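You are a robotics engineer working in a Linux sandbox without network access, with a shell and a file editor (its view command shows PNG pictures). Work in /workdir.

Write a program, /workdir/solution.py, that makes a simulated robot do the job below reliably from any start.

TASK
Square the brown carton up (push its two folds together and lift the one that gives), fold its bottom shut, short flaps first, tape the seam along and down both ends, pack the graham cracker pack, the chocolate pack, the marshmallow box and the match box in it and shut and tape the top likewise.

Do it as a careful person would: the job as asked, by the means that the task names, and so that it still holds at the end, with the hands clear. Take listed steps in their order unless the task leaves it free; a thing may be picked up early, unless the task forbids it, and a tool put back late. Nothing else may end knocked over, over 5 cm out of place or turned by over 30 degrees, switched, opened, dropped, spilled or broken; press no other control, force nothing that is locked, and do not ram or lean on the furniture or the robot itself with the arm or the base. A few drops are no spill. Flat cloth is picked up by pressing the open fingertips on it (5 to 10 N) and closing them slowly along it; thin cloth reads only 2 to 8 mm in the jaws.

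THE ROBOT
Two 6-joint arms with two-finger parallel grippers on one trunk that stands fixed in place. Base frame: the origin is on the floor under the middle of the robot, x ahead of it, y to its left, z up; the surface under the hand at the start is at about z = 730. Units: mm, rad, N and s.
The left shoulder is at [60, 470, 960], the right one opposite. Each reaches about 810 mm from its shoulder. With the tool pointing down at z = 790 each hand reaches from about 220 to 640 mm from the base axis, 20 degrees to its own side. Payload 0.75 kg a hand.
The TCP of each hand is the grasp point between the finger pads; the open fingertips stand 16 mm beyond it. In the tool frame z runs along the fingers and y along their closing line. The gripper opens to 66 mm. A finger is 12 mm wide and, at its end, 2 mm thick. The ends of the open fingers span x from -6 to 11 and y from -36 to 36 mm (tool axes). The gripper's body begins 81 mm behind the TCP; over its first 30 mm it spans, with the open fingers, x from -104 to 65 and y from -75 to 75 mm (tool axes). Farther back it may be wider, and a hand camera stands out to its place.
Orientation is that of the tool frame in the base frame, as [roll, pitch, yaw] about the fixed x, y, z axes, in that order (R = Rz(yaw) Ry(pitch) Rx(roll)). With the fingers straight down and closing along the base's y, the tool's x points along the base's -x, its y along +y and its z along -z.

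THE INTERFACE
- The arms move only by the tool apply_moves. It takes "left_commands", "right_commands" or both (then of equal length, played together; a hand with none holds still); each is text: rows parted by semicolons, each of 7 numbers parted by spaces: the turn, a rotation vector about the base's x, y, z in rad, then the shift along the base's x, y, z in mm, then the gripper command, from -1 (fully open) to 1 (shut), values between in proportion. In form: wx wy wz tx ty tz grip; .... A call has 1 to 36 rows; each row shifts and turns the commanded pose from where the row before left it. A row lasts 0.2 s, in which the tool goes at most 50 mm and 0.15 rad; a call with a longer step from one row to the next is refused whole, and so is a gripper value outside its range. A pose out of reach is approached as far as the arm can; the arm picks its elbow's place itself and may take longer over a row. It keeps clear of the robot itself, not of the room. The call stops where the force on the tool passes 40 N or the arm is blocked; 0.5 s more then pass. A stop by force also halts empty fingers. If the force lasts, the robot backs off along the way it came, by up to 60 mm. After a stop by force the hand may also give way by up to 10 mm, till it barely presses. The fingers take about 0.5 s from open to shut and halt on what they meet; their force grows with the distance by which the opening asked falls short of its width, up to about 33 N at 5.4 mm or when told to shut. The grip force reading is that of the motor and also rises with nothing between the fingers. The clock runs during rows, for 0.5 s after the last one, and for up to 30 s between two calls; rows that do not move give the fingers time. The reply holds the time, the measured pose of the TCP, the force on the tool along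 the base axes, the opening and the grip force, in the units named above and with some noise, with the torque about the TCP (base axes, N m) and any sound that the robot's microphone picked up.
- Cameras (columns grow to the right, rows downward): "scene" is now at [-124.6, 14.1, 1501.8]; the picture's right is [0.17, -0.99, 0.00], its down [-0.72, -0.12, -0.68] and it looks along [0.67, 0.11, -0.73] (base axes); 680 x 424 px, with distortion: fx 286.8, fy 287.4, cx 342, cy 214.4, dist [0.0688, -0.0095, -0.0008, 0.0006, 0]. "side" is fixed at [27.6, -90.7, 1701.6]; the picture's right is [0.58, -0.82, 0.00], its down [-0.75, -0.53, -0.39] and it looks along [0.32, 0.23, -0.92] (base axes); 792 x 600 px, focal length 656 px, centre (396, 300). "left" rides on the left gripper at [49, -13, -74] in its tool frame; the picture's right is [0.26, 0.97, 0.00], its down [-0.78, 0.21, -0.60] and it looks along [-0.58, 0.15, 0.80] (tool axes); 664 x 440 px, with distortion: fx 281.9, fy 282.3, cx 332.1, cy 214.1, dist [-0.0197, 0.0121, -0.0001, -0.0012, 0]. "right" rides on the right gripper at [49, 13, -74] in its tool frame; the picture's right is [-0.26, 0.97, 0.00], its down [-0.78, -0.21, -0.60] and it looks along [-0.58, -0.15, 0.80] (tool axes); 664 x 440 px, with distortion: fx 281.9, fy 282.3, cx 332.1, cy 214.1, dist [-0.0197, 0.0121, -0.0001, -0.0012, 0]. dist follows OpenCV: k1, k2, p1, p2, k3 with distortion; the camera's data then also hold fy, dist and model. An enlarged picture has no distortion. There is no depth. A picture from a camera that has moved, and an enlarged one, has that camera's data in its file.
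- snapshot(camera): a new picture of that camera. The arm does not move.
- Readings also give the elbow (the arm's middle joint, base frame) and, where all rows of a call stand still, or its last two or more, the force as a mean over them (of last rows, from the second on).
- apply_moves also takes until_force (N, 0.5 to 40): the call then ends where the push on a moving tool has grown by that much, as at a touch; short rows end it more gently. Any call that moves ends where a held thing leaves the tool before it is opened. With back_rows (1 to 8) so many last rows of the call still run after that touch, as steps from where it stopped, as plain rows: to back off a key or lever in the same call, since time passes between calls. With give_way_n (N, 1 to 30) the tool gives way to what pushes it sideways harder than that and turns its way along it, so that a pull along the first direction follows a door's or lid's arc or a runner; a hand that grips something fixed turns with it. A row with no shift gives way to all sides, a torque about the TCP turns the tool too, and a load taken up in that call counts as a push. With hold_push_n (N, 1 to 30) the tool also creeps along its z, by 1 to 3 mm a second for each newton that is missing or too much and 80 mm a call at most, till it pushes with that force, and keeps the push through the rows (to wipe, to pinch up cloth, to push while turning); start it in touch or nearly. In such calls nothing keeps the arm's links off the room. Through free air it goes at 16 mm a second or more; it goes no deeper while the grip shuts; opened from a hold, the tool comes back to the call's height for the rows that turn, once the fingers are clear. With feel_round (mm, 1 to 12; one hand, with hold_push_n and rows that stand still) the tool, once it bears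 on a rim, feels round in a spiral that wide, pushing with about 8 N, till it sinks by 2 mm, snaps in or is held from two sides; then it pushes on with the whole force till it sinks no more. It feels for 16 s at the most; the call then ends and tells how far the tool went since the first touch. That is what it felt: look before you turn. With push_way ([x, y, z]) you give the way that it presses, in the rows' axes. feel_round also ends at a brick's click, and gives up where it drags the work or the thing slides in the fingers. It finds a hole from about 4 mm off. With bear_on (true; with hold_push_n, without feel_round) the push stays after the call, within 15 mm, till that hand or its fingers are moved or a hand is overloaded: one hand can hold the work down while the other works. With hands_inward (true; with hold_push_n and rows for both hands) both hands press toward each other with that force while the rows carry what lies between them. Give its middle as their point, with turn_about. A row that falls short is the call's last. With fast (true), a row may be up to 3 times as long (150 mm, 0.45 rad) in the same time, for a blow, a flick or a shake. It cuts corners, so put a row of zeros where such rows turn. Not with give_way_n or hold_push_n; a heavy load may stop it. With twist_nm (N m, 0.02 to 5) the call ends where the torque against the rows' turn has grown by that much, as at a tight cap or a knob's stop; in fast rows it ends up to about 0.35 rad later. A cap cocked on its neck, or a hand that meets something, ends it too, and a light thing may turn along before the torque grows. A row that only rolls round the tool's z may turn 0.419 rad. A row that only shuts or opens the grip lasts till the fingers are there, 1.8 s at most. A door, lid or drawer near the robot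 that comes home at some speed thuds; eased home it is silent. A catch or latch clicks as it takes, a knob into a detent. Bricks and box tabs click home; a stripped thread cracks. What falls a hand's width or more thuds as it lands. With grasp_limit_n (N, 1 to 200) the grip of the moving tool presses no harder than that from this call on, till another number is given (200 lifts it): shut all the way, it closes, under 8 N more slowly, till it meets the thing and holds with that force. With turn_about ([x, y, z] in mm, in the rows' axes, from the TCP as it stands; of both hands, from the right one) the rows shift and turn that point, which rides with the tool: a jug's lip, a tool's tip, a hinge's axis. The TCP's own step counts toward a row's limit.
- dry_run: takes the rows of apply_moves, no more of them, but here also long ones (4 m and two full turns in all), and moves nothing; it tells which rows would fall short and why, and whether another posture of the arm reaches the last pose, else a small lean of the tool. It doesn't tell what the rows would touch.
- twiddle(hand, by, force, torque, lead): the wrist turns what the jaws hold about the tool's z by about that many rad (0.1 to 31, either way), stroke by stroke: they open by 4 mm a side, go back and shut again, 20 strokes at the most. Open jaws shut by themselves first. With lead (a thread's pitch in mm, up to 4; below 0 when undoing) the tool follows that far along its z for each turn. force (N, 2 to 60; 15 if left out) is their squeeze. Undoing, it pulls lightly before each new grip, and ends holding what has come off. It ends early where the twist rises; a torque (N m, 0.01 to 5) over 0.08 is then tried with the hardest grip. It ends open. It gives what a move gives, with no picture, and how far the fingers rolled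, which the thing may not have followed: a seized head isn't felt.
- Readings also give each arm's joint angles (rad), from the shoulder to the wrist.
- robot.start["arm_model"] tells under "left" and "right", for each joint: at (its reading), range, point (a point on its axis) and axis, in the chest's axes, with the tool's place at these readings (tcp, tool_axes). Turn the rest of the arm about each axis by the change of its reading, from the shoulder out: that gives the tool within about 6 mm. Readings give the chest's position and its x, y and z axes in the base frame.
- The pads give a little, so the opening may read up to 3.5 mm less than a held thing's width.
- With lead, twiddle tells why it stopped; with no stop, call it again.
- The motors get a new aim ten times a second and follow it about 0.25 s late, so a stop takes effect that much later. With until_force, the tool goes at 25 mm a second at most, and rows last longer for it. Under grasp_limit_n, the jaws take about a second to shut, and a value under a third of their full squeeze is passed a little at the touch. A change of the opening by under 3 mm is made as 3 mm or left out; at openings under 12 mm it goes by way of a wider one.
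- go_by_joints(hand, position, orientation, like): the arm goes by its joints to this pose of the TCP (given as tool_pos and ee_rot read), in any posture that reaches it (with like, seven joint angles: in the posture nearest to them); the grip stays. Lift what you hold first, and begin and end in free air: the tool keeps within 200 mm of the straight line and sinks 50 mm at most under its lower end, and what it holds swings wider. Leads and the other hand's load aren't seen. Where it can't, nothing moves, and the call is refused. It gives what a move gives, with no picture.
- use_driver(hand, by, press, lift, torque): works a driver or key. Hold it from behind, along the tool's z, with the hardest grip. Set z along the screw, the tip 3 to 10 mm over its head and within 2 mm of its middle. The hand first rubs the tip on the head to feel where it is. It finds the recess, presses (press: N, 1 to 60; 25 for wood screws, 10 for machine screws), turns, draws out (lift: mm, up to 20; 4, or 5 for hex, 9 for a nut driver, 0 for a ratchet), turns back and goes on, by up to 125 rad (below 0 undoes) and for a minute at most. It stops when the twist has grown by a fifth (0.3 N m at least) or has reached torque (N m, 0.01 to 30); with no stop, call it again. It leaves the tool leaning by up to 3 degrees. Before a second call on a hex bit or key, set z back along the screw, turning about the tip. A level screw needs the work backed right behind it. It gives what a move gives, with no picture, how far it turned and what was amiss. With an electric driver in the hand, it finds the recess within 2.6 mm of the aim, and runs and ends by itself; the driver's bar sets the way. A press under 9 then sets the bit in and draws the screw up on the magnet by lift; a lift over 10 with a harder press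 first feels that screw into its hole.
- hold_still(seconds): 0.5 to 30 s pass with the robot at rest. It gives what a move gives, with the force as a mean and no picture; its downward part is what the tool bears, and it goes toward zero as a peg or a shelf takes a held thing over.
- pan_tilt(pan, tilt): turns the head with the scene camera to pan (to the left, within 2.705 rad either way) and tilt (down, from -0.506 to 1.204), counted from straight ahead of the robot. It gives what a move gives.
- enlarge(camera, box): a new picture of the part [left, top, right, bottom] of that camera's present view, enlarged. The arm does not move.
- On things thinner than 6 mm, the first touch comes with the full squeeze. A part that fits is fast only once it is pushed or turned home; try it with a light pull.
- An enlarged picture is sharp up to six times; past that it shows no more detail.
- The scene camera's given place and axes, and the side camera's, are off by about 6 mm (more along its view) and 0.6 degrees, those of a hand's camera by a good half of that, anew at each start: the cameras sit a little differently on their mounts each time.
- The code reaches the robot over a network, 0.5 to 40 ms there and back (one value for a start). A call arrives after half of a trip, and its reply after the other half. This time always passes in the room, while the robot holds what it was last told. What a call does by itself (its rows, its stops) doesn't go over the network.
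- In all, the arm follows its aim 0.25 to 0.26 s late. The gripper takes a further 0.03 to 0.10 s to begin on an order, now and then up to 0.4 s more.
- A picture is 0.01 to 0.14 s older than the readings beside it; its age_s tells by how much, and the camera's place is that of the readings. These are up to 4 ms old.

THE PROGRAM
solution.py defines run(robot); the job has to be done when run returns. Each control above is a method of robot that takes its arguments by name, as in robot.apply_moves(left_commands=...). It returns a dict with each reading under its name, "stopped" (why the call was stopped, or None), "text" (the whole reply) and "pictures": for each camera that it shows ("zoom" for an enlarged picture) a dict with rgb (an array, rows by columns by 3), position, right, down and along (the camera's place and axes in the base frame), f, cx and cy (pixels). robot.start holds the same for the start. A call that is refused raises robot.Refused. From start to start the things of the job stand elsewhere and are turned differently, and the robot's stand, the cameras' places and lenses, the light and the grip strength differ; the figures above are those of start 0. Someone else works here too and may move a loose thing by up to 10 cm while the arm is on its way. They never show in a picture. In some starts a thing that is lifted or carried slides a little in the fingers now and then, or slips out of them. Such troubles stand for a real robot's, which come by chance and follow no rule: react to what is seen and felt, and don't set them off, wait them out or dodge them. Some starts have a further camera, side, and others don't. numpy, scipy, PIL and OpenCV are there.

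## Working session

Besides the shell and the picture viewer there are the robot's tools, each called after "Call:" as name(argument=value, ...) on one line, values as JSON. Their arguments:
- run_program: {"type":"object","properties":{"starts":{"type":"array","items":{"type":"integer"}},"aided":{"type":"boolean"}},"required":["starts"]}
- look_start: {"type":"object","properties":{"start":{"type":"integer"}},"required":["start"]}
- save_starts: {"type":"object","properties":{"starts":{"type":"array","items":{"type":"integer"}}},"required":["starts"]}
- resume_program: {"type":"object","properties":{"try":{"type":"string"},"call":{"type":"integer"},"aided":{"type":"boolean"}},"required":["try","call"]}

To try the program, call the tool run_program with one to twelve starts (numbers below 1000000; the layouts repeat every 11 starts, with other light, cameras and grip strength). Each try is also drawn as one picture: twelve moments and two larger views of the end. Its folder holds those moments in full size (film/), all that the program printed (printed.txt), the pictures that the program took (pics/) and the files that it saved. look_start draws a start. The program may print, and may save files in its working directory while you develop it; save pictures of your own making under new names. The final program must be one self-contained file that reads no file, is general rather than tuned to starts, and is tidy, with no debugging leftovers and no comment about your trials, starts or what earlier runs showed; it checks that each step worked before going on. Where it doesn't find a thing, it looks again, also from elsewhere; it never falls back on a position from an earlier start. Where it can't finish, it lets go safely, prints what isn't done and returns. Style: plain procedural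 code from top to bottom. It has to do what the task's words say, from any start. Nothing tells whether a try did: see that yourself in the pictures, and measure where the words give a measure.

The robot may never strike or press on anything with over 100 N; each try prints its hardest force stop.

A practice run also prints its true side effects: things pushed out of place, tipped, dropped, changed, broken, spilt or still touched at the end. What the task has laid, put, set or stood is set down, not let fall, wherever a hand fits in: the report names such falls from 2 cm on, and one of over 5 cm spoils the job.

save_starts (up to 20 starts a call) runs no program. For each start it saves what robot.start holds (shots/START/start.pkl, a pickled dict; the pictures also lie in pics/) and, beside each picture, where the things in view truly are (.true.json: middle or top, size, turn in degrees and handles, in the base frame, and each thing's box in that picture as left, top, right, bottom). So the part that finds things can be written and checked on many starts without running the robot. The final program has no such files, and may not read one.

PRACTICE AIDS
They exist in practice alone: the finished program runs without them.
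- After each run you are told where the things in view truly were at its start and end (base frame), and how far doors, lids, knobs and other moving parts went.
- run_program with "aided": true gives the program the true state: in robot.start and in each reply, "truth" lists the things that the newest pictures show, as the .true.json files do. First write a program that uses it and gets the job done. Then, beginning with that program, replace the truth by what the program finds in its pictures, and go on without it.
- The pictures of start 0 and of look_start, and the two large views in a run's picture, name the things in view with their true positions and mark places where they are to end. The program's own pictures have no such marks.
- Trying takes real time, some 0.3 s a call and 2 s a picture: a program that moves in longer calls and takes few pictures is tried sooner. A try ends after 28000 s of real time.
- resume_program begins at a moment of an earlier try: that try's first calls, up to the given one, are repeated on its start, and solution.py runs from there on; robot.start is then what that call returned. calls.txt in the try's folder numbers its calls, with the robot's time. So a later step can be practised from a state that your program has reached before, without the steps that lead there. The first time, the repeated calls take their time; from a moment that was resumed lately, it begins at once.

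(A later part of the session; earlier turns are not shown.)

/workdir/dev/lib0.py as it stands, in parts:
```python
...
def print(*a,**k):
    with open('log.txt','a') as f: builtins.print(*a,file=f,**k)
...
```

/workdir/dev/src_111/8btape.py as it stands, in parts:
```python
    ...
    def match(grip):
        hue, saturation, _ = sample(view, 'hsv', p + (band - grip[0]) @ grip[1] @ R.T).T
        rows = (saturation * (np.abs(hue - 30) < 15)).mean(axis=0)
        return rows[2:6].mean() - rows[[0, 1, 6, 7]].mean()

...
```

```bash
cd /workdir; cat > /tmp/sq.py <<'E'
import glob,re
rows=[]
for f in sorted(glob.glob('runs/*/log.txt')):
    n=int(f.split('/')[1][:3])
    if n<97: continue
    L=open(f).read().split('\n')
    out=[]
    for i,l in enumerate(L):
        m=re.match(r'\s+height ([\d.-]+) span ([\d.]+)',l)
        if m:
            stop=[x for x in L[i+1:i+3] if 'STOP' in x]
            l24=[x for x in L[i+1:i+4] if x.strip().startswith('24 ')]
            sp=[x for x in L[i+1:i+5] if x.strip().startswith('span')]
            row=re.search(r'row (\d+)',stop[0]).group(1) if stop else '-'
            lt=re.search(r'l tip\[\s*([\d.-]+)\s+([\d.-]+)\s+([\d.-]+)',L[i-1])
            out.append('h%s/%s lz%s %s %s'%(m.group(1),m.group(2),lt.group(3),'STOP'+row if stop else 'ok',sp[0].split()[1] if sp else ''))
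    if out:
        s=int(f.split('start')[1].split('/')[0])
        print(f.split('/')[1],'L%d'%(s%11),' | '.join(out))
E
python3 /tmp/sq.py | awk '{print}' | cut -c1-220 | sort -k2,2 -s | head -130
```

```text
098_start22 L0 h9.3/399.6 lz729.2 ok -6.2
101_start22 L0 h9.7/399.6 lz728.9 ok -6.4
103_start44 L0 h10.0/398.8 lz728.5 ok -6.0
104_start55 L0 h9.1/400.1 lz728.8 ok -6.5
105_start66 L0 h9.9/398.9 lz728.5 ok -6.2
108_start110 L0 h9.6/397.9 lz728.7 ok -6.4
111_start0 L0 h10.0/397.6 lz727.9 ok -6.0
112_start0 L0 h8.8/397.8 lz727.8 ok -6.3
112_start66 L0 h9.2/397.5 lz727.7 ok -6.3
098_start23 L1 h9.2/394.2 lz730.3 ok -5.7
101_start34 L1 h8.7/394.7 lz728.9 ok -6.4
103_start34 L1 h9.5/393.1 lz728.5 ok -6.2
103_start45 L1 h9.6/397.1 lz728.5 ok -6.7
104_start56 L1 h9.3/394.4 lz729. ok -6.3
105_start56 L1 h8.7/396.0 lz728.6 ok -6.2
105_start67 L1 h9.1/394.6 lz729.9 ok -6.3
108_start56 L1 h8.1/396.9 lz729.7 ok -6.2
111_start1 L1 h9.4/394.9 lz728.8 ok -6.3
112_start1 L1 h9.1/396.0 lz728.7 ok -6.8
097_start21 L10 h8.3/400.6 lz729.6 ok -6.0
098_start32 L10 h9.3/400.8 lz729.6 ok -6.7
101_start43 L10 h9.8/399.5 lz729.3 ok -6.5
103_start54 L10 h9.2/400.4 lz730.5 ok -6.0
105_start65 L10 h8.9/401.2 lz730.6 ok -6.3
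108_start65 L10 h10.2/401.7 lz730.3 ok -6.9
111_start10 L10 h9.1/400.7 lz729. ok -6.6
112_start10 L10 h10.0/400.8 lz729.4 ok -6.1
097_start13 L2 h9.3/397.4 lz728.2 ok -6.2
101_start24 L2 h9.0/398.7 lz729.5 ok -5.9
101_start35 L2 h8.0/397.8 lz728. ok -5.9
103_start46 L2 h9.7/396.8 lz729.9 ok -6.2
104_start57 L2 h9.2/397.0 lz728.5 ok -6.3
105_start68 L2 h9.7/398.1 lz728.5 ok -5.8
108_start101 L2 h9.6/397.6 lz729.5 ok -6.3
108_start57 L2 h8.8/396.7 lz729. ok -5.7
111_start2 L2 h9.6/397.6 lz728.4 ok -5.4
112_start2 L2 h9.0/396.9 lz727.5 ok -6.4
097_start14 L3 h9.1/397.4 lz729.4 ok -6.2
098_start25 L3 h9.9/396.4 lz730.6 ok -5.8
101_start36 L3 h9.7/397.1 lz729.4 ok -5.4
103_start47 L3 h11.0/398.1 lz730.8 ok -6.3
104_start47 L3 h9.8/397.9 lz730.8 ok -5.8
104_start58 L3 h10.1/395.8 lz730.1 ok -5.8
105_start69 L3 h10.0/397.1 lz729.1 ok -5.8
108_start47 L3 h10.4/398.4 lz730.4 ok -5.9
111_start3 L3 h10.0/396.7 lz730.4 ok -6.0
112_start3 L3 h9.9/396.5 lz729.8 ok -5.6
097_start15 L4 h8.1/399.3 lz727.4 ok -6.7
098_start26 L4 h8.8/398.2 lz728.6 ok -5.8
101_start26 L4 h9.0/397.7 lz728.5 ok -5.7
103_start48 L4 h9.3/396.8 lz730.1 ok -5.8
104_start59 L4 h8.9/397.3 lz728.8 ok -6.3
105_start70 L4 h8.7/396.5 lz728.2 ok -6.3
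108_start59 L4 h9.5/396.0 lz728.1 ok -5.8
111_start4 L4 h9.9/397.5 lz728.7 ok -5.9
112_start4 L4 h8.9/395.8 lz729.4 STOP11 0.9 | h6.1/396.0 lz729.4 STOP10 0.5 | h10.6/396.1 lz729.2 STOP9 0.5 | h6.0/395.7 lz729.3 STOP7 0.9 | h9.8/396.2 lz729.1 STOP9 0.8 | h8.7/395.9 lz729.5 ok -6.5
097_start16 L5 h8.2/402.2 lz731. ok -5.9
098_start27 L5 h9.8/401.6 lz729.6 ok -6.1
101_start16 L5 h9.2/401.7 lz729.9 ok -6.0
101_start27 L5 h8.9/401.9 lz729.5 ok -5.8
101_start38 L5 h9.3/400.2 lz728.3 ok -6.2
103_start49 L5 h10.2/401.4 lz729.8 ok -6.0
104_start27 L5 h10.3/400.9 lz729.2 ok -6.3
104_start49 L5 h8.9/400.6 lz729.5 ok -5.4
104_start60 L5 h9.4/400.8 lz727.3 ok -5.4
105_start27 L5 h9.9/401.4 lz729.2 ok -6.6
105_start71 L5 h10.9/402.2 lz729.2 ok -6.5
108_start49 L5 h9.9/402.1 lz729.6 ok -5.1
111_start5 L5 h9.6/402.2 lz729.6 ok -5.9
112_start5 L5 h9.8/402.5 lz729.5 ok -5.8
097_start17 L6 h7.9/398.6 lz730.4 ok -6.0
098_start17 L6 h9.8/400.3 lz731.4 ok -5.8
101_start39 L6 h10.2/399.4 lz728.8 ok -6.1
103_start50 L6 h10.1/396.9 lz730. ok -6.3
104_start61 L6 h9.4/400.4 lz730.2 ok -6.1
105_start61 L6 h9.6/400.9 lz732.3 ok -6.1
105_start72 L6 h9.8/401.2 lz730.2 ok -6.3
108_start61 L6 h10.0/401.4 lz730.2 ok -6.6
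111_start6 L6 h10.0/400.9 lz729.4 ok -6.2
112_start6 L6 h8.9/400.4 lz729.7 ok -6.4
097_start18 L7 h8.0/396.7 lz728.2 ok -6.5
098_start29 L7 h8.0/396.9 lz728.6 ok -6.8
103_start51 L7 h8.9/398.6 lz728.1 ok -6.3
104_start62 L7 h7.8/396.3 lz727. ok -5.4
108_start62 L7 h8.5/399.2 lz727.4 ok -6.0
111_start7 L7 h9.0/397.1 lz728.8 ok -6.6
112_start7 L7 h8.9/396.3 lz728.3 ok -5.3
098_start19 L8 h9.7/397.0 lz729.7 ok -6.8
101_start19 L8 h9.3/397.0 lz730.2 ok -6.0
103_start52 L8 h9.2/369.3 lz737.5 ok -31.1 | h10.2/397.4 lz729.7 ok -6.5
104_start63 L8 h9.9/397.6 lz730.4 ok -5.9
108_start63 L8 h9.5/397.9 lz730.5 ok -6.1
111_start8 L8 h10.3/398.2 lz730.2 ok -6.6
112_start8 L8 h10.5/398.1 lz729.8 ok -6.7
097_start20 L9 h9.6/400.9 lz731.5 ok -6.7
098_start20 L9 h10.2/399.3 lz732.2 ok -5.8
103_start53 L9 h10.5/395.9 lz732.6 ok -6.1
105_start64 L9 h9.6/398.9 lz731.1 ok -6.5
108_start64 L9 h9.9/398.9 lz731.6 ok -6.8
111_start9 L9 h9.6/399.7 lz732. ok -6.1
112_start9 L9 h9.3/400.2 lz731.5 ok -6.2
```

```bash
cd /workdir; cat src/9dev.py; cat src/2core.py
```

```text
# ---- dev only
import builtins, pickle, time, base64, traceback, zlib
np.set_printoptions(precision=1, suppress=True, linewidth=220)
TRUTH={}; CALLS=[0]; HEARD=[]
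def note(*a):
    with open('log.txt','a') as f: builtins.print(*[round(float(x),1) if isinstance(x,(float,np.floating)) else x for x in a],file=f)
class Counting:
    def __init__(s,r): s.r=r; s.start=r.start; s.Refused=r.Refused
    def __getattr__(s,n):
        def f(**k):
            CALLS[0]+=1; r=getattr(s.r,n)(**k)
            if r.get('pictures'):
                state['now']={t['name']:t for t in r.get('truth',[])}; TRUTH.update(state['now'])
                rd={k:v for k,v in state['reading'].items() if k not in('pictures','text','truth')}
                with open('views.pkl','ab') as f: pickle.dump((CALLS[0],k.get('camera'),rd,state['now'],dict(joint_offset),dict(mount_error),state.get('held')),f)
            for l in r.get('text','').split('\n'):
                if l.startswith('heard'): HEARD.append(l[7:40])
            return r
        return f
def where(e): return ' < '.join(f'{f.name}:{f.lineno}' for f in traceback.extract_tb(e.__traceback__)[:0:-1])
def rep(tag='',*hands):
    note(tag,*[f"{h[0]} tip{tip(h)} err{tip(h)-aim(h)[0]} F{np.round(force(h))} gap{gap(h):.1f}" for h in hands or HANDS],*HEARD); HEARD.clear()
def qs(*hands): note('  q',*[np.round(joints(h),2).tolist() for h in hands or HANDS])
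def brief(tag=''):
    o=[]
    for n,t in state.get('now',{}).items():
        n=n.replace('brown carton','')
        if n=='': o.append(f"C{[int(v) for v in t['centre']]} yaw{t['yaw']:g} tilt{t['tilt']:g}")
        elif 'now' in t and (abs(t['now'])>2 or 'wall' in n) and 'back wall' not in n and not ('right wall' in n and 'brown carton left wall' in state['now']): o.append(f"{''.join(w[0] for w in n.split())}={t['now']:.0f}")
    note('   T',tag,' '.join(o),*HEARD); HEARD.clear()
def tr(name):
    t=next((t for n,t in TRUTH.items() if name in n and ('centre' in t or 'top' in t)),None); return t and (t.get('centre',t.get('top')),t.get('yaw'),t.get('tilt'))
def true_tube():
    t=TRUTH.get('brown carton'); w=state.get('now',{}).get('brown carton left wall') or state.get('now',{}).get('brown carton right wall')
    return t and np.r_[placed(-115*X,(*t['centre'][:2],t['yaw']))[:2],t['yaw'],w['now'] if w else -1,t['tilt']]
def true_box():
    t=state.get('now',{}).get('brown carton inside') or next(({'top':list(np.round(placed(-81.7*Y*np.sign((turn(Z,c['yaw'])@Y)@(vec(*c['centre'])-placed(0*Z,state['box']))),(*c['centre'][:2],c['yaw'])))),'yaw':c['yaw']} for c in [state.get('now',{}).get('brown carton')] if c and 'box' in state),None); f=[(''.join(w[0] for w in n.split()[2:]),round(x['now'])) for n,x in state.get('now',{}).items() if 'now' in x and (abs(x['now'])>2 and 'flap' in n or n.endswith('left wall') or n.endswith('right wall'))]
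    return t and f"{np.array(t['top'][:2])} {(t['yaw']+90)%180-90:.0f} "+' '.join(f'{a}={b}' for a,b in sorted(f))
def true_gun():
    t=next((t for n,t in state.get('now',{}).items() if n.endswith('tape gun') and 'handles' in t),None)
    if not t: return None
    G0=tip_pose('right')[1]@state['held'][1].T; c=vec(*t['centre']); d=vec(*t['handles'][0])-c
    def res(v):
        G=rotation(v)@G0
        return np.r_[G@vec(-94,-18,0)-d,1.0*(np.degrees(np.arccos(G[2,2]))-t['tilt']),np.hypot(*G[:2,0])*(np.degrees(wrap(np.arctan2(G[1,0],G[0,0])-np.radians(t['yaw'])))),v*2]
    G=rotation(least_squares(res,np.zeros(3)).x)@G0
    return c+G@(ROLLER-29*Z),G
def gunlog(tag,look=True):
    if look: state['robot'].snapshot(camera='scene')
    g=true_gun() if look else None; s,w=box_axes(); p,R=tip_pose('right'); G=R@state['held'][1].T; ro=p+G@(ROLLER-state['held'][0])
    B=on_box(0,0,2)
    f=lambda r,G:'%.0f %.0f %.0f p%.0f'%((r-B)@s,(r-B)@w,(r-B)[2],np.degrees(np.arctan2(-G[2,0],G[:,0]@s)))
    note('   ',tag,'read',f(ro,G),'true',g and f(*g),'tq %.2f'%(state['reading']['right_ft_torque']@w),'gap',gap('right'),*HEARD); HEARD.clear()
def dlook(P=(400,-60,830),w=700,tag=''):
    v=scene_view(vec(*P),w); brief(tag); return v
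def checkpoint(name):
    d={k:v for k,v in state.items() if k not in('robot','reading','scene','now','view')}
    if 'scene' in state: d['scene']=dict(state['scene'],hsv=None,rgb=np.zeros(state['scene']['rgb'].shape[:2],bool))
    pickle.dump((CALLS[0],d,joint_offset,mount_error,TRUTH),open(f'cp_{name}.pkl','wb'))
def run(robot):
    robot=Counting(robot); TRUTH.update({t['name']:t for t in robot.start.get('truth',[])})
    if RESUME:
        CALLS[0],d,jo,me,T=pickle.loads(zlib.decompress(base64.b64decode(RESUME))); state.update(d,robot=robot,reading=robot.start); state.setdefault('rips',0); state.setdefault('track',0); state.setdefault('edge',230); isinstance(state.get('long'),dict) and state.update(long=(lambda a:90 if a>60 else -56 if a<-30 else 0)(state['long']['left']),short=87*(state['long']['left']>60)); joint_offset.update(jo); mount_error.update(me); TRUTH.update(T)
    else: begin(robot)
    try:
        for name in STEPS:
            t=time.time(); note('==',name,'call',CALLS[0],'t',state['reading']['t']); eval(name if '(' in name else name+'()'); checkpoint(''.join(c for c in name.replace('insist','') if c.isalnum() or c=='_')+'2'*('(*' in name))
        note('== end call',CALLS[0],'t',state['reading']['t'])
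    except Exception as e:
        note('FAILED',repr(e),' < '.join(f'{f.name}:{f.lineno}' for f in traceback.extract_tb(e.__traceback__)[:0:-1]))
        try: dlook(w=900,tag='failed')
        except Exception: pass
    if BYE: robot.pan_tilt(pan=2.6,tilt=-0.4)
def LOOK(): rep('   mv'); dlook((400,-60,850),700)
def gun_truth():
    for n,t in state.get('now',{}).items():
        if n.endswith('tape gun') and 'handles' in t: return t['centre'],t['yaw'],t['tilt'],t['handles'][0]


# ---------------------------------------------------------------- moving the arms

TABLE, LEAFLET_FOOT = 730., 590.
DOWN = np.diag([-1., 1., -1.])
state = {}


class Trouble(Exception):
    """A step cannot be done."""


def need(condition, trouble):
    if not condition:
        raise Trouble(trouble)


def frame(z, y):
    """Tool orientation with the fingers along z, closing as nearly along y as can be."""
    z = unit(z)
    y = unit(y - z * (y @ z))
    return np.column_stack([np.cross(y, z), y, z])


def leaning(toward, degrees):
    """Finger direction: down, with the tips ahead in a level direction."""
    return -Z * np.cos(np.radians(degrees)) + toward * np.sin(np.radians(degrees))


def read_pose(hand):
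    """The TCP's pose as the motors tell it."""
    reading = state['reading']
    return np.array(reading[hand + '_tool_pos']), Rotation.from_euler('xyz', reading[hand + '_ee_rot']).as_matrix()


def read_joints(hand):
    rough = np.array(state['reading'][hand + '_joint angles'])[[0, 1, 3, 4, 5, 6]] * JOINT_SIGN[hand]
    fine = inverse(hand, *read_pose(hand), rough)
    return rough if fine is None or np.abs(fine - rough).max() > 0.01 else fine


def joints(hand):
    return read_joints(hand) + joint_offset[hand]


def tip_pose(hand):
    """Where the fingertips' end is, and the tool's orientation."""
    p, R = forward(hand, joints(hand))
    return p + TIP * R[:, 2], R


def tip(hand):
    return tip_pose(hand)[0]


def force(hand):
    return np.array(state['reading'][hand + '_contact_force'])


def gap(hand):
    return state['reading'][hand + '_finger_gap']


def aim(hand):
    """The fingertip pose that the hand was last sent to."""
    p, R = forward(hand, state[hand]['q'])
    return p + TIP * R[:, 2], R


def lag(hand):
    """How far the fingertips are held back from their aim."""
    return aim(hand)[0] - tip(hand)


def with_play(hand):
    """The joint command that brings a joint to its aim against friction and sag."""
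    arm = state[hand]
    q = arm['q']
    p, R = forward(hand, q)
    elbow = UPPER_ARM * np.sin(q[1] + ELBOW_LEAN) / 100
    load = np.linalg.norm((p - 100 * R[:, 2] - SHOULDER[hand])[:2]) / 100
    up = vec(3.5, 11.5 - 4.9 * elbow - 0.4 * load, -1.5, 4, 10, 4) / 1000
    down = vec(-3, -9.5 - 6.5 * elbow - 4 * load, -19, -4, 0, -4) / 1000
    command = q - joint_offset[hand] + arm['trim'] + (up + down) / 2 + arm['way'] * (up - down) / 2
    return np.clip(command, JOINT_LOW, JOINT_HIGH)


def next_rows(hands):
    """The rows that take the hands' commanded poses to their joint commands."""
    steps = {}
    for hand in hands:
        arm = state[hand]
        p, R = forward(hand, with_play(hand))
        steps[hand] = np.r_[rotvec(R @ arm['sent'][1].T), p - arm['sent'][0]]
        arm['sent'] = p, R
    count = 1 + int(max(max(np.linalg.norm(s[:3]) / 0.148, np.linalg.norm(s[3:]) / 49) for s in steps.values()))
    return {hand: [' '.join('%.5f' % v for v in np.r_[s / count, np.clip(1 - state[hand]['gap'] / 33, -1, 1)])] * count
            for hand, s in steps.items()}


def take_over(hand):
    """Give the hand a known commanded pose, where it has come to rest."""
    p, R = read_pose(hand)
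    p = p + 3 * Z + 5 * X * on_deck(p + HAND_POINTS @ R.T + 6 * X)
    try:
        state['reading'] = state['robot'].go_by_joints(hand=hand, position=list(p), orientation=list(state['reading'][hand + '_ee_rot']),
                                                       like=list(state['reading'][hand + '_joint angles']))
    except state['robot'].Refused:
        pass
    state[hand].update(q=joints(hand), way=np.zeros(6), trim=np.zeros(6), sent=(p, R))


def send(rows, **options):
    """Play rows for one or both hands; True unless the robot stopped them."""
    for first in range(0, len(next(iter(rows.values()))), 36):
        commands = {hand + '_commands': ';'.join(r[first:first + 36]) for hand, r in rows.items()}
        state['reading'] = state['robot'].apply_moves(**commands, **options)
        state['rips'] += sum(line.count('rip') for line in state['reading']['text'].splitlines() if line.startswith('heard'))
        if state['reading']['stopped'] or 'out of reach' in state['reading']['text']:
            note('   STOP', state['reading']['stopped'] or [l[:200] for l in state['reading']['text'].splitlines() if 'out of reach' in l], [np.round(joints(h), 2).tolist() for h in rows])
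            state['halted'] = state['reading']['stopped']
            for hand in HANDS:
                take_over(hand)
            return False
    return True


def plan(paths, step, start=None):
    """Joint angles, row by row, along straight lines through fingertip poses; None if out of reach."""
    q = {hand: state[hand]['q'] if start is None else start[hand] for hand in paths}
    planned = {hand: [] for hand in paths}
    for k in range(max(len(path) for path in paths.values())):
        legs, count = {}, 1
        for hand, path in paths.items():
            p, R = forward(hand, q[hand])
            p = p + TIP * R[:, 2]
            goal, attitude = path[min(k, len(path) - 1)]
            legs[hand] = p, R, goal - p, rotvec(attitude @ R.T)
            count = max(count, np.linalg.norm(goal - p) / step, np.linalg.norm(legs[hand][3]) * 330 / step)
        count = int(np.ceil(count - 1e-3))
        for hand, (p, R, shift, spin) in legs.items():
            for part in np.arange(1, count + 1) / count:
                attitude = rotation(spin * part) @ R
                reached = follow(hand, p + shift * part, attitude, q[hand])
                if reached is None:
                    note('   unreachable', hand, p + shift * part, attitude[:, 2], np.round(q[hand], 2).tolist()) if start is None and (step < 30 or len(paths) > 1) else 0
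                    return None
                q[hand] = reached
                planned[hand].append(reached)
    return planned


def play(planned, tries=3):
    """Go through planned postures; where the arm merely fell short of one, go on from the next."""
    rows = {hand: [] for hand in planned}
    for postures in zip(*planned.values()):
        for hand, q in zip(planned, postures):
            arm = state[hand]
            change = q - arm['q']
            arm['way'] = np.clip(arm['way'] + change / 0.001, -1, 1)
            arm['trim'] = arm['trim'] * np.exp(-np.abs(change).max() / 0.5)
            arm['q'] = q
        for hand, more in next_rows(planned).items():
            rows[hand] += more
    if send(rows):
        return True
    if state['halted'] or tries == 1:
        return False
    reached = np.argmin(sum(np.abs(np.array(planned[hand]) - joints(hand)).sum(axis=1) for hand in planned))
    return play({hand: postures[reached + 1:] or postures[-1:] for hand, postures in planned.items()}, tries - 1)


def move(left=None, right=None, step=30.):
    """Move one or both hands through fingertip poses (position, orientation), in step with each other."""
    paths = {hand: path if isinstance(path, list) else [path]
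             for hand, path in zip(HANDS, (left, right)) if path is not None}
    planned = plan(paths, step)
    need(planned, 'a pose is out of reach')
    return play(planned)


def go(hand, path, step=30.):
    return move(**{hand: path}, step=step)


def shift(hand, by, step=30.):
    p, R = aim(hand)
    return go(hand, (p + by, R), step)


def settle(*hands, within=1.0):
    """Trim the joint commands of free hands till the tips read where they were sent."""
    for _ in range(5):
        astray = [hand for hand in hands if np.linalg.norm(tip(hand) - aim(hand)[0]) > within]
        for hand in astray:
            arm = state[hand]
            error = np.clip(arm['q'] - joints(hand), -0.03, 0.03)
            off = np.abs(error) > vec(1, 1, 1.3, 3, 2.5, 8) * within / 1000
            onward = error * arm['way'] > 0
            arm['trim'] = arm['trim'] + off * error * np.where(onward, 0.9, 0.4)
            arm['way'] = np.where(off, np.sign(error), arm['way'])
        if not astray or not send(next_rows(astray)):
            return


def creep(ways, most, give=4., step=2., push=np.inf):
    """Advance hands, each along its own way, till they give or push that much; whether all did."""
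    free, going = {hand: force(hand) for hand in ways}, ways
    for _ in range(int(most / step)):
        if not move(**{hand: (aim(hand)[0] + step * way, aim(hand)[1]) for hand, way in going.items()}):
            return False
        going = {hand: way for hand, way in ways.items() if lag(hand) @ way < give and (free[hand] - force(hand)) @ way < push}
        if not going:
            return True
    return False


def raised(pose, height):
    return pose[0] + height * Z, pose[1]


def together(poses):
    """Paths for both hands from a list of poses for both."""
    return {hand: [pose[hand] for pose in poses] for hand in HANDS}


def jaws(left=None, right=None, **options):
    """Set the openings, in mm."""
    openings = {hand: opening for hand, opening in zip(HANDS, (left, right)) if opening is not None}
    for hand, opening in openings.items():
        state[hand]['gap'] = opening
    return send(next_rows(openings), **options)


def posture(hand, pose):
    """Joint angles for a fingertip pose, with the wrist bent its usual way; None if out of reach."""
    p, R = pose
    return inverse(hand, p - TIP * R[:, 2], R, None)


def ease(hand, pose):
    """How far, in rad, the joints are from their limits and the elbow from straight at a pose; 0 if out of reach."""
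    q = posture(hand, pose)
    return 0 if q is None else min((q - JOINT_LOW).min(), (JOINT_HIGH - q).min(), q[2] - 0.4)


def blend(start, goal):
    """Postures, row by row, along a line in joint space; while the wrist passes through straight, the other joints wait."""
    stops = [start, goal]
    if start[4] * goal[4] < 0:
        straight = start + (goal - start) * start[4] / (start[4] - goal[4])
        stops[1:1] = [np.r_[straight[:4], 0.25 * np.sign(q[4]), straight[5]] for q in stops]
    return [q for a, b in zip(stops, stops[1:])
            for q in np.linspace(a, b, 2 + int(np.abs((b - a) * vec(15, 15, 12, 8, 8, 8)).max()))[1:]]


def begin(robot):
    state.update(robot=robot, reading=robot.start, rips=0,
                 full={hand: [0, 0, *robot.start['pictures'][hand]['rgb'].shape[1::-1]] for hand in HANDS})
    for hand in HANDS:
        state[hand] = {'gap': 66. if gap(hand) > 63 else max(gap(hand) - 8, 0)}
        take_over(hand)


def touching(bulk, points):
    """Which points are in or close to an upright block: the middle of its foot, its way and its extents."""
    middle, way, size = bulk
    local = (points - middle) @ np.column_stack([way, np.cross(Z, way), Z])
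    return np.all(np.abs(local) < size + 12, axis=-1)


def hand_points(hand, q):
    p, R = forward(hand, q)
    return p + HAND_POINTS @ R.T


def clear(hand, postures):
    """Whether the hand stays off the carton, and well above the table, in all these postures."""
    for q in postures:
        hull = hand_points(hand, q)
        if np.any(hull[:, 2] < TABLE + 68) or on_deck(hull):
            return False
        if np.any((hull[:, 0] > LEAFLET_FOOT + 0.7 * (hull[:, 2] - TABLE)) & (np.abs(hull[:, 1] + 90) < 300)):
            return False
        if 'bulk' in state and touching(state['bulk'], hull).any():
            return False
    return True


def in_reach(hand, poses, bulks=()):
    """Whether a hand gets to these poses, and keeps off the robot's deck and off some bulks."""
    postures = (posture(hand, pose) for pose in poses)
    return all(q is not None and not on_deck(hand_points(hand, q - joint_offset[hand]) - 3 * X)
               and not any(touching(bulk, hand_points(hand, q)).any() for bulk in bulks if bulk) for q in postures)


def climb(hand, q, height):
    """Postures that raise the hand from one by a height: straight up if it can, else from the shoulder."""
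    p, R = forward(hand, q)
    planned = plan({hand: [(p + TIP * R[:, 2] + height * Z, R)]}, 30., {hand: q})
    return [q] + (planned[hand] if planned else blend(q, q - vec(0, height / 450, 0, 0, 0, 0)))


def travel(hand, pose):
    """Go to a fingertip pose, over the carton and the things on the table."""
    goal = posture(hand, pose)
    need(goal is not None, 'a pose is out of reach')
    rises, sinks = ([climb(hand, q, height) if height else [q] for height in range(0, 300, 40)] for q in (state[hand]['q'], goal))
    for rise, sink in sorted(((a, b) for a in rises for b in sinks), key=lambda ends: len(ends[0]) + len(ends[1])):
        across = blend(rise[-1], sink[-1])
        if clear(hand, across):
            return need(play({hand: rise[1:] + across + sink[-2::-1]}), 'the %s hand was stopped on its way' % hand)
    raise Trouble('the %s hand finds no free way' % hand)
```

```bash
cd /workdir; ls runs/112_start4; grep -n "" runs/112_start4/calls.txt | sed -n 262,300p | cut -c1-200; grep -hE "^   (folds|24) " runs/11[12]_start*/log.txt | cut -c1-170
```

```text
calls.txt
cp_fold_flaps.pkl
cp_make_room.pkl
cp_square.pkl
cp_stand_up.pkl
cp_survey.pkl
film
film.png
log.txt
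pics
printed.txt
solution.py
views.pkl
262:262 349.4 s apply_moves
263:263 353.9 s apply_moves
264:264 356.7 s apply_moves
265:265 358.2 s apply_moves
266:266 358.9 s apply_moves
267:267 359.7 s apply_moves
268:268 360.4 s apply_moves
269:269 361.1 s apply_moves
270:270 361.9 s apply_moves
271:271 362.8 s apply_moves
272:272 363.6 s apply_moves
273:273 364.3 s apply_moves
274:274 365.2 s apply_moves
275:275 366.0 s apply_moves
276:276 366.7 s apply_moves
277:277 367.4 s apply_moves
278:278 368.2 s apply_moves
279:279 369.5 s apply_moves
280:280 370.2 s apply_moves
281:281 371.0 s apply_moves
282:282 371.7 s apply_moves
283:283 372.5 s apply_moves
284:284 373.2 s apply_moves
285:285 373.9 s apply_moves
286:286 374.7 s apply_moves
287:287 375.4 s apply_moves
288:288 376.1 s apply_moves
289:289 376.9 s apply_moves
290:290 377.6 s apply_moves
291:291 378.3 s apply_moves
292:292 379.1 s apply_moves
293:293 379.8 s apply_moves
294:294 380.5 s apply_moves
295:295 381.3 s apply_moves
296:296 382.0 s apply_moves
297:297 382.7 s apply_moves
298:298 383.5 s apply_moves
299:299 386.1 s apply_moves
300:300 386.8 s go_by_joints
   folds l tip[388.8  74.4 727.9] err[ 2.1 -3.2  5.9] F[-6.  8. 10.] gap0.0 r tip[ 389.2 -293.1  755.1] err[ 2.8 -6.1  0. ] F[ -5. -11.   6.] gap66.0
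   24 l tip[397.8  76.8 727.9] err[11.2 10.2  5.9] F[ 2. 10.  6.] gap0.0 r tip[ 395.6 -279.3  808.1] err[  6.4 -12.8  -0.8] F[ -1. -14.  -1.] gap66.0
   folds l tip[390.6  70.1 728.8] err[ 2.9 -3.9  4.8] F[-8. 10. 14.] gap0.0 r tip[ 406.5 -294.3  756.1] err[ 4.8 -4.  -0.6] F[-4. -8.  3.] gap66.1
   24 l tip[393.8  69.2 728.6] err[5.7 6.1 4.6] F[-0.  8.  8.] gap0.0 r tip[ 416.  -282.8  810.7] err[ 10.5 -15.1   0.8] F[  0. -16.   1.] gap66.1
   folds l tip[384.   76.2 729. ] err[ 1.2 -3.7  5. ] F[-4.  6. 10.] gap0.0 r tip[ 390.9 -294.4  752.7] err[ 1.8 -4.8 -0.9] F[-5. -8.  4.] gap65.9
   24 l tip[389.2  76.5 729.1] err[6.3 7.6 5.1] F[2. 8. 5.] gap0.0 r tip[ 396.6 -282.6  805.3] err[  6.1 -14.8  -1.2] F[ -1. -17.   1.] gap65.9
   folds l tip[403.7  72.7 728.4] err[ 1.8 -4.3  4.4] F[-4.  6. 10.] gap0.0 r tip[ 387.5 -294.4  753.9] err[ 4.5 -4.8 -0.4] F[ -6. -11.   6.] gap66.0
   24 l tip[410.3  77.5 728.3] err[ 8.9 11.5  4.3] F[3. 9. 6.] gap0.0 r tip[ 393.9 -279.   807. ] err[  5.1 -11.1  -0.7] F[ -2. -16.  -1.] gap66.0
   folds l tip[386.9  73.  730.4] err[ 1.8 -2.9  4.4] F[-3.  5.  7.] gap0.0 r tip[ 398.8 -293.5  753. ] err[ 2.7 -5.  -0. ] F[-5. -8.  2.] gap66.0
   24 l tip[392.4  72.9 730.4] err[6.9 8.  4.4] F[1. 8. 2.] gap0.0 r tip[ 403.1 -283.   804.4] err[  5.  -16.1  -2.3] F[  0. -16.  -0.] gap66.0
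   folds l tip[388.9  74.1 728.7] err[ 4.1 -1.6  4.7] F[-5.  6.  8.] gap0.0 r tip[ 391.6 -293.2  754.1] err[ 1.9 -4.4 -0.1] F[-4. -7.  3.] gap66.1
   24 l tip[396.4  75.8 728.3] err[11.5 11.1  4.3] F[4. 9. 5.] gap0.0 r tip[ 396.4 -280.2  808.7] err[  5.2 -13.5   0.8] F[ -0. -14.  -0.] gap66.1
   folds l tip[387.1  76.8 729.6] err[ 3.6 -1.8  5.6] F[-6.  5.  7.] gap0.0 r tip[ 400.1 -295.2  752.7] err[ 2.9 -4.4 -0.4] F[-5. -6.  2.] gap65.9
   24 l tip[391.2  76.8 729.8] err[7.3 9.2 5.8] F[1. 8. 4.] gap0.0 r tip[ 405.8 -284.7  804.4] err[  6.7 -16.1  -2.2] F[ -0. -16.   0.] gap65.9
   folds l tip[386.7  70.5 729.4] err[ 1.3 -3.2  5.4] F[-5.  7. 10.] gap0.0 r tip[ 390.6 -300.3  754.6] err[ 4.6 -4.5 -0. ] F[-4. -8.  6.] gap66.0
   24 l tip[395.4  72.2 729.4] err[9.9 9.4 5.4] F[3. 8. 4.] gap0.0 r tip[ 397.1 -287.5  807. ] err[  6.5 -13.8  -1.4] F[ -1. -16.   0.] gap66.0
   folds l tip[390.5  79.5 728.8] err[ 3.4 -1.9  4.8] F[-4.  5.  9.] gap0.0 r tip[ 387.1 -287.5  752.7] err[ 0.9 -4.4 -1. ] F[-5. -9.  5.] gap66.0
   24 l tip[397.6  81.  728.7] err[10.4 10.6  4.7] F[3. 8. 6.] gap0.0 r tip[ 393.3 -274.5  805.5] err[  6.1 -13.5  -1. ] F[ -3. -15.  -0.] gap66.0
   folds l tip[388.1  70.5 730.2] err[ 2.  -4.4  4.2] F[-3.  6.  9.] gap0.0 r tip[ 394.5 -297.6  754.4] err[ 2.9 -5.4  0.3] F[-4. -9.  3.] gap66.0
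   24 l tip[393.4  71.9 730.1] err[7.1 8.  4.1] F[4. 8. 2.] gap0.0 r tip[ 399.8 -284.5  808.5] err[  5.6 -13.5   0.3] F[ -1. -16.   0.] gap66.0
   folds l tip[387.1  78.9 732. ] err[ 2.3 -4.3  6. ] F[-5.  7. 11.] gap0.0 r tip[ 386.1 -290.8  753.4] err[ 2.3 -4.4 -0.4] F[-7. -9.  5.] gap65.9
   24 l tip[393.1  79.8 732.2] err[8.4 7.6 6.2] F[ 1. 11.  6.] gap0.0 r tip[ 391.  -279.6  804.6] err[  4.8 -15.4  -2.6] F[ -2. -18.   1.] gap66.2
   folds l tip[386.7  73.7 727.8] err[ 1.5 -3.2  3.8] F[-4.  8. 10.] gap0.0 r tip[ 390.3 -294.   753.3] err[ 2.8 -6.4 -1.2] F[ -4. -10.   5.] gap66.0
   24 l tip[392.3  74.3 728. ] err[7.  8.3 4. ] F[-0. 10.  5.] gap0.0 r tip[ 397.2 -282.1  805.4] err[  7.1 -14.7  -1.8] F[ -1. -17.   0.] gap66.0
   folds l tip[388.6  71.3 728.7] err[ 4.8 -2.9  4.7] F[-3.  7. 10.] gap0.0 r tip[ 413.9 -293.8  754.9] err[ 2.2 -4.4 -0.9] F[-3. -6.  2.] gap66.1
   24 l tip[392.2  70.5 728.6] err[7.5 7.3 4.6] F[3. 5. 4.] gap0.0 r tip[ 419.2 -282.1  809.1] err[  7.3 -14.8   0.4] F[  1. -15.  -1.] gap66.1
   folds l tip[389.3  76.8 729.4] err[ 4.2 -3.4  5.4] F[-4.  5. 10.] gap0.0 r tip[ 395.8 -293.9  753.7] err[ 4.6 -4.5 -0. ] F[-5. -8.  4.] gap65.9
   24 l tip[392.2  76.2 729.4] err[6.9 7.1 5.4] F[0. 9. 5.] gap0.0 r tip[ 403.9 -283.2  807.5] err[  8.5 -15.9  -0. ] F[ -1. -18.   1.] gap65.9
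   folds l tip[401.7  72.7 727.5] err[ 3.4 -2.9  5.5] F[-5.  7. 10.] gap0.0 r tip[ 383.8 -293.6  753.4] err[ 2.3 -5.1 -1. ] F[ -5. -10.   6.] gap66.0
   24 l tip[407.5  74.5 727.8] err[9.7 9.9 5.8] F[1. 9. 4.] gap0.0 r tip[ 390.4 -280.1  807.3] err[  5.4 -13.1   0.1] F[ -2. -17.   1.] gap66.0
   folds l tip[389.   69.  729.8] err[ 4.5 -3.2  5.8] F[-5.  6.  9.] gap0.0 r tip[ 402.2 -297.3  752.6] err[ 4.  -5.2 -0.1] F[-4. -8.  4.] gap66.0
   24 l tip[392.9  68.3 729.9] err[8.  7.1 5.9] F[0. 7. 5.] gap0.0 r tip[ 406.7 -287.8  804.1] err[  5.5 -17.1  -2.2] F[ -1. -15.  -0.] gap66.0
   folds l tip[384.4  75.  729.4] err[ 3.2 -1.1  5.4] F[-5.  6. 10.] gap0.0 r tip[ 392.3 -290.7  752.3] err[ 1.9 -4.9 -1.1] F[-3. -8.  4.] gap66.1
   24 l tip[387.3  75.1 729.5] err[0. 0. 0.] F[ 1. -2.  4.] gap0.3 r tip[ 397.9 -291.1  762.8] err[0. 0. 0.] F[ 1. -0. -0.] gap65.5
   folds l tip[386.7  84.5 729.4] err[ 0.2 -3.5  5.4] F[-7.  9. 14.] gap0.3 r tip[ 398.9 -281.3  749.4] err[ 2.6 -4.9 -2.4] F[-6. -8.  4.] gap66.1
   24 l tip[386.4  84.5 729.5] err[-0.  -0.1  0.1] F[ 1. -1.  4.] gap0.3 r tip[ 404.  -281.4  757.9] err[0. 0. 0.] F[ 0. -0.  1.] gap65.5
   folds l tip[381.7  74.2 729.2] err[ 2.1 -3.   5.2] F[-6.  9. 16.] gap0.3 r tip[ 391.7 -291.7  754. ] err[ 1.8 -4.5 -0.9] F[-5. -6.  3.] gap66.1
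   24 l tip[381.7  74.2 729.3] err[0. 0. 0.] F[ 2. -1.  4.] gap0.0 r tip[ 396.6 -291.9  759.8] err[0. 0. 0.] F[-0.  1.  0.] gap66.1
   folds l tip[381.5  85.9 729.3] err[ 1.4 -2.4  5.3] F[-9. 11. 15.] gap0.3 r tip[ 399.2 -279.3  749.4] err[ 3.8 -5.9 -1. ] F[-7. -9.  7.] gap66.1
   24 l tip[381.3  85.9 729.4] err[0. 0. 0.] F[ 2. -2.  4.] gap0.3 r tip[ 404.3 -279.9  751.3] err[0. 0. 0.] F[ 0. -0.  0.] gap66.1
   folds l tip[390.7  71.5 729.1] err[ 3.8 -2.5  5.1] F[-7.  9. 15.] gap0.0 r tip[ 388.2 -294.6  753.3] err[ 3.8 -4.  -0.2] F[-4. -8.  5.] gap66.1
   24 l tip[390.5  71.5 729.2] err[0. 0. 0.] F[ 1. -2.  4.] gap0.0 r tip[ 395.3 -295.2  760.3] err[0. 0. 0.] F[ 1. -0.  1.] gap65.5
   folds l tip[388.2  83.5 729.5] err[ 2.2 -1.1  5.5] F[-5.  6. 10.] gap0.0 r tip[ 397.4 -282.3  752.2] err[ 4.3 -4.8 -1.3] F[-3. -5.  2.] gap66.1
   24 l tip[390.8  82.5 729.2] err[4.6 8.9 5.2] F[-1. 10.  6.] gap0.0 r tip[ 404.5 -271.7  804.9] err[  7.6 -16.   -1.2] F[ -1. -17.   0.] gap66.1
   folds l tip[387.3  74.5 729.5] err[ 2.7 -3.5  5.5] F[-5.  7. 10.] gap0.0 r tip[ 400.3 -297.8  752.6] err[ 3.  -3.9 -0.2] F[-5. -6.  5.] gap65.9
   24 l tip[391.7  74.1 729.3] err[6.8 7.  5.3] F[2. 8. 6.] gap0.0 r tip[ 405.7 -287.8  803.8] err[  6.3 -16.7  -2.5] F[ -1. -16.   0.] gap65.9
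   folds l tip[387.5  68.3 729.7] err[ 3.  -4.3  3.7] F[-2.  5.  7.] gap0.0 r tip[ 388.9 -302.1  753.7] err[ 3.7 -5.  -1.1] F[-3. -7.  4.] gap66.0
   24 l tip[393.6  72.  729.7] err[ 9.1 10.4  3.7] F[ 3.  9. -0.] gap0.0 r tip[ 393.4 -287.3  805.3] err[  4.6 -11.9  -2.2] F[ -1. -11.  -2.] gap66.0
   folds l tip[383.9  72.3 727.7] err[ 3.9 -2.5  5.7] F[-5.  6. 10.] gap0.0 r tip[ 392.6 -295.   753.5] err[ 4.1 -5.3 -0.8] F[-5. -9.  5.] gap66.0
   24 l tip[387.   72.5 727.7] err[6.9 8.7 5.7] F[ 2. 10.  5.] gap0.0 r tip[ 399.8 -283.1  806.7] err[  7.9 -14.7  -0.5] F[ -2. -17.   2.] gap66.0
   folds l tip[389.6  82.3 728.3] err[ 4.9 -2.7  4.3] F[-4.  6.  9.] gap0.0 r tip[ 388.5 -284.   752.9] err[ 1.6 -4.3 -1.1] F[-6. -8.  4.] gap66.0
   24 l tip[395.1  85.  728. ] err[10.4 11.1  4. ] F[ 2. 10.  4.] gap0.0 r tip[ 395.7 -271.   805. ] err[  7.4 -13.7  -1.7] F[ -2. -16.   0.] gap66.0
   folds l tip[389.8  72.8 729.8] err[ 4.3 -1.3  5.8] F[-4.  6.  9.] gap0.0 r tip[ 399.3 -295.2  755.2] err[ 4.8 -4.8  0.5] F[ -3. -10.   3.] gap66.0
   24 l tip[394.7  72.9 729.7] err[8.9 9.9 5.7] F[3. 8. 3.] gap0.0 r tip[ 407.5 -283.   808.1] err[  8.9 -14.5  -0.9] F[  0. -15.   1.] gap66.0
   folds l tip[385.2  79.2 731.5] err[ 4.  -4.7  5.5] F[-3.  6. 11.] gap0.0 r tip[ 391.8 -291.   753. ] err[ 2.3 -5.3 -0.7] F[-5. -8.  5.] gap65.9
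   24 l tip[389.7  79.9 731.4] err[8.3 7.  5.4] F[3. 8. 4.] gap0.0 r tip[ 397.2 -279.6  805.3] err[  6.1 -15.2  -1.5] F[ -1. -16.   1.] gap65.9
```

```bash
cd /workdir; cat dev/off.py; ls runs/112_start4/pics | grep -v json | awk -F_ '{print $1"_"$2}' | tr '\n' ' '; ls runs/112_start4/film; cat runs/112_start4/printed.txt | head -30; cat src/8erun.py
```

```text
# offline access to the pictures of runs
import glob,json,pickle,os,sys,numpy as np
from PIL import Image
os.chdir('/workdir')
exec(''.join(open(f).read() for f in sorted(glob.glob('src/*.py'))))
def note(*a): print(*[round(float(x),1) if isinstance(x,(float,np.floating)) else x for x in a])
def rundir(run): return f'runs/{run}' if os.path.isdir(f'runs/{run}') else sorted(glob.glob(f'runs/{run}*'))[0]
def index(run):
    out={}; f=rundir(run)+'/views.pkl'
    if os.path.exists(f):
        with open(f,'rb') as h:
            try:
                while True: r=pickle.load(h); out[r[0]]=r
            except EOFError: pass
    return out
def cal(run,cp):
    _,d,jo,me,T=pickle.load(open(f'{rundir(run)}/cp_{cp}.pkl','rb')); joint_offset.update(jo); mount_error.update(me); state.update(d); return T
def load(run,call,camera='scene'):
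    ix=index(run); fs=sorted((f for f in glob.glob(f'{rundir(run)}/pics/*.png') if '/000_' not in f),key=lambda f:int(os.path.basename(f).split('_')[0]))
    ks=[k for k,r in ix.items() if r[1]]
    f=fs[len(fs)-len(ks)+ks.index(call)] if ix else glob.glob(f'{rundir(run)}/pics/{call:03d}_*.png')[0]; p=json.load(open(f[:-3]+'json')); p['rgb']=np.array(Image.open(f).convert('RGB'))
    r=index(run).get(call)
    if r: camera=r[1]; state['reading']=r[2]; state['now']=r[3]; TRUTH.update(r[3]); joint_offset.update(r[4]); mount_error.update(r[5]); state['held']=r[6]
    return as_view(camera,p)
def draw(view,parts=(),rims=(),text=''):
    im=view['rgb'].copy()
    for part in parts:
        fl=project(view,np.asarray(part)).astype(np.float32); cv2.polylines(im,[np.round((cv2.convexHull(fl)-.5)*8).astype(np.int32)],True,(0,255,255),1,cv2.LINE_AA,3)
    for px in rims:
        for x,y in px: cv2.circle(im,(int(x),int(y)),1,(255,0,255),-1)
    cv2.putText(im,str(text),(4,14),0,.45,(255,255,0),1); return im
def sheet(ims,cols=3,scale=.8,out='pics/m.png'):
    ims=[cv2.resize(i,None,fx=scale,fy=scale,interpolation=cv2.INTER_AREA) for i in ims]; h=max(i.shape[0] for i in ims); w=max(i.shape[1] for i in ims)
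    W=np.zeros((h*((len(ims)+cols-1)//cols),w*cols,3),np.uint8)
    for k,i in enumerate(ims): W[h*(k//cols):h*(k//cols)+i.shape[0],w*(k%cols):w*(k%cols)+i.shape[1]]=i
    Image.fromarray(W).save(out)
000_left.png 000_right.png 000_scene.png 000_side.png 009_scene.png 010_zoom.png 012_zoom.png 015_zoom.png 017_zoom.png 020_zoom.png 022_zoom.png 025_zoom.png 027_zoom.png 030_zoom.png 034_zoom.png 037_zoom.png 041_zoom.png 044_zoom.png 046_zoom.png 048_zoom.png 051_zoom.png 053_zoom.png 056_zoom.png 058_zoom.png 060_zoom.png 063_zoom.png 067_zoom.png 068_zoom.png 078_zoom.png 082_zoom.png 1000_zoom.png 1006_zoom.png 1010_zoom.png 1030_zoom.png 1035_zoom.png 1038_zoom.png 105_zoom.png 1061_zoom.png 1062_zoom.png 1066_zoom.png 1067_zoom.png 1068_zoom.png 106_zoom.png 1070_zoom.png 1071_zoom.png 1073_zoom.png 1076_zoom.png 1079_zoom.png 1082_zoom.png 1083_zoom.png 1085_zoom.png 1086_zoom.png 1088_zoom.png 1091_zoom.png 1094_zoom.png 1097_zoom.png 1098_zoom.png 1101_zoom.png 1102_zoom.png 1104_zoom.png 1107_zoom.png 110_zoom.png 1110_zoom.png 1113_zoom.png 1114_zoom.png 1116_zoom.png 1117_zoom.png 1119_zoom.png 1122_zoom.png 1125_zoom.png 1128_zoom.png 1129_zoom.png 1131_zoom.png 1132_zoom.png 1134_zoom.png 1137_zoom.png 1141_zoom.png 1144_zoom.png 1145_zoom.png 1147_zoom.png 1148_zoom.png 1150_zoom.png 1153_zoom.png 1156_zoom.png 1159_zoom.png 1160_zoom.png 1162_zoom.png 118_zoom.png 135_zoom.png 140_zoom.png 147_zoom.png 155_zoom.png 173_zoom.png 188_zoom.png 189_zoom.png 197_zoom.png 205_zoom.png 225_zoom.png 230_zoom.png 238_zoom.png 242_zoom.png 260_zoom.png 272_zoom.png 273_zoom.png 274_zoom.png 275_zoom.png 295_zoom.png 342_zoom.png 390_zoom.png 409_zoom.png 454_zoom.png 500_zoom.png 518_zoom.png 564_zoom.png 566_zoom.png 615_zoom.png 616_zoom.png 634_zoom.png 635_zoom.png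 639_zoom.png 653_zoom.png 664_zoom.png 669_zoom.png 688_zoom.png 689_zoom.png 698_zoom.png 705_zoom.png 726_zoom.png 733_zoom.png 740_zoom.png 763_zoom.png 764_zoom.png 765_zoom.png 767_zoom.png 770_zoom.png 771_zoom.png 773_zoom.png 777_zoom.png 780_zoom.png 788_zoom.png 796_zoom.png 802_zoom.png 807_zoom.png 814_zoom.png 830_zoom.png 836_zoom.png 843_zoom.png 863_zoom.png 864_zoom.png 872_zoom.png 878_zoom.png 896_zoom.png 903_zoom.png 907_zoom.png 924_zoom.png 925_zoom.png 929_zoom.png 930_zoom.png 931_zoom.png 933_zoom.png 937_zoom.png 938_zoom.png 940_zoom.png 943_zoom.png 946_zoom.png 957_zoom.png 964_zoom.png 965_zoom.png 967_zoom.png 970_zoom.png 971_zoom.png 973_zoom.png 977_zoom.png 980_zoom.png 987_zoom.png 994_zoom.png 00_0s.png
01_46s.png
02_93s.png
03_162s.png
04_254s.png
05_398s.png
06_546s.png
07_762s.png
08_946s.png
09_1168s.png
10_1368s.png
11_1647s.png
Trying again, as the chocolate pack slipped from the fingers.
Trying again, as the match box slipped from the fingers.
Trying again, as the folds do not give.
Going after the tape gun, as the tape gun is not in sight.
Going after the tape gun, as the tape gun is not in sight.
Going after the tape gun, as the tape gun slipped.
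Going after the tape gun, as the tape gun is not in sight.
Going after the tape gun, as the tape gun lies where it cannot be slid.
Going after the tape gun, as the tape gun lies out of reach.
Going after the tape gun, as the tape gun lies where it cannot be slid.
Going after the tape gun, as the tape gun lies out of reach.
Going after the tape gun, as the tape gun lies where it cannot be slid.
Going after the tape gun, as the tape gun lies out of reach.
Going after the tape gun, as the tape gun lies where it cannot be slid.
Going after the tape gun, as the tape gun lies out of reach.
Going after the tape gun, as the tape gun lies where it cannot be slid.
Going after the tape gun, as the tape gun lies out of reach.
Going after the tape gun, as the tape gun lies where it cannot be slid.
Going after the tape gun, as the tape gun lies out of reach.
Going after the tape gun, as the tape gun lies where it cannot be slid.


# ---------------------------------------------------------------- the job

def tidy_up():
    withdraw(*HANDS)
    if 'gun home' in state:
        bring_gun(state['gun home'])


def run(robot):
    job = [('taking stock', survey), ('making room', make_room), ('squaring the carton up', lambda: insist(square)),
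           ('standing it up', lambda: insist(stand_up)), ('folding the bottom shut', lambda: insist(fold_flaps)),
           ('taping the bottom', tape_seam), ('turning it over', turn_over), ('packing it', pack),
           ('folding the top shut', lambda: insist(fold_flaps)), ('taping the top', tape_seam)]
    begin(robot)
    try:
        while job:
            job[0][1]()
            del job[0]
        print('The carton is packed, shut and taped.')
    except (Trouble, robot.Refused) as trouble:
        print('Stopped, as %s. Not done: %s.' % (trouble, ', '.join(name for name, _ in job)))
    try:
        tidy_up()
    except (Trouble, robot.Refused) as trouble:
        print('Not done: putting the tape gun back, as %s.' % trouble)
```

```bash
cd /workdir; python3 - <<'E'
from PIL import Image
import glob
fs=['runs/112_start4/pics/%s_zoom.png'%n for n in ('295','342','390','409','454','500','518')]+['runs/112_start4/film/05_398s.png','runs/112_start4/film/06_546s.png']
ims=[Image.open(f).convert('RGB').resize((600,400)) for f in fs]
W=Image.new('RGB',(1800,1200))
for k,i in enumerate(ims): W.paste(i,(600*(k%3),400*(k//3)))
W.save('pics/m.png')
E
grep -E "^   flat" runs/111_start4/log.txt runs/112_start[0-3]/log.txt
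```

```text
runs/111_start4/log.txt:   flat [401.4 111.6 -88.2] [396.  110.9 -88.   -1.    0. ]
runs/111_start4/log.txt:   flat [385.   54.8 -89.2] [380.  55. -89.  -1.   0.]
runs/112_start0/log.txt:   flat [394.5  85.6 -93.8] [392.   85.7 -94.   -1.    0. ]
runs/112_start0/log.txt:   flat [385.3  56.  -89.6] [381.  53. -89.  -1.   0.]
runs/112_start1/log.txt:   flat [314.6 119.4 -57.5] [314.4 119.4 -57.   -1.    0. ]
runs/112_start1/log.txt:   flat [385.4  53.2 -85.6] [383.   53.6 -85.   -1.    0. ]
runs/112_start2/log.txt:   flat [ 492.5   21.7 -118.5] [ 494.8   20.6 -119.    -1.     0. ]
runs/112_start2/log.txt:   flat [397.3  54.6 -92.6] [396.   50.9 -92.   -1.    0. ]
runs/112_start3/log.txt:   flat [334.   94.2 -66.6] [342.2  96.1 -66.   -1.    0. ]
runs/112_start3/log.txt:   flat [385.3  51.2 -87.9] [393.   55.8 -87.   -1.    0. ]
```

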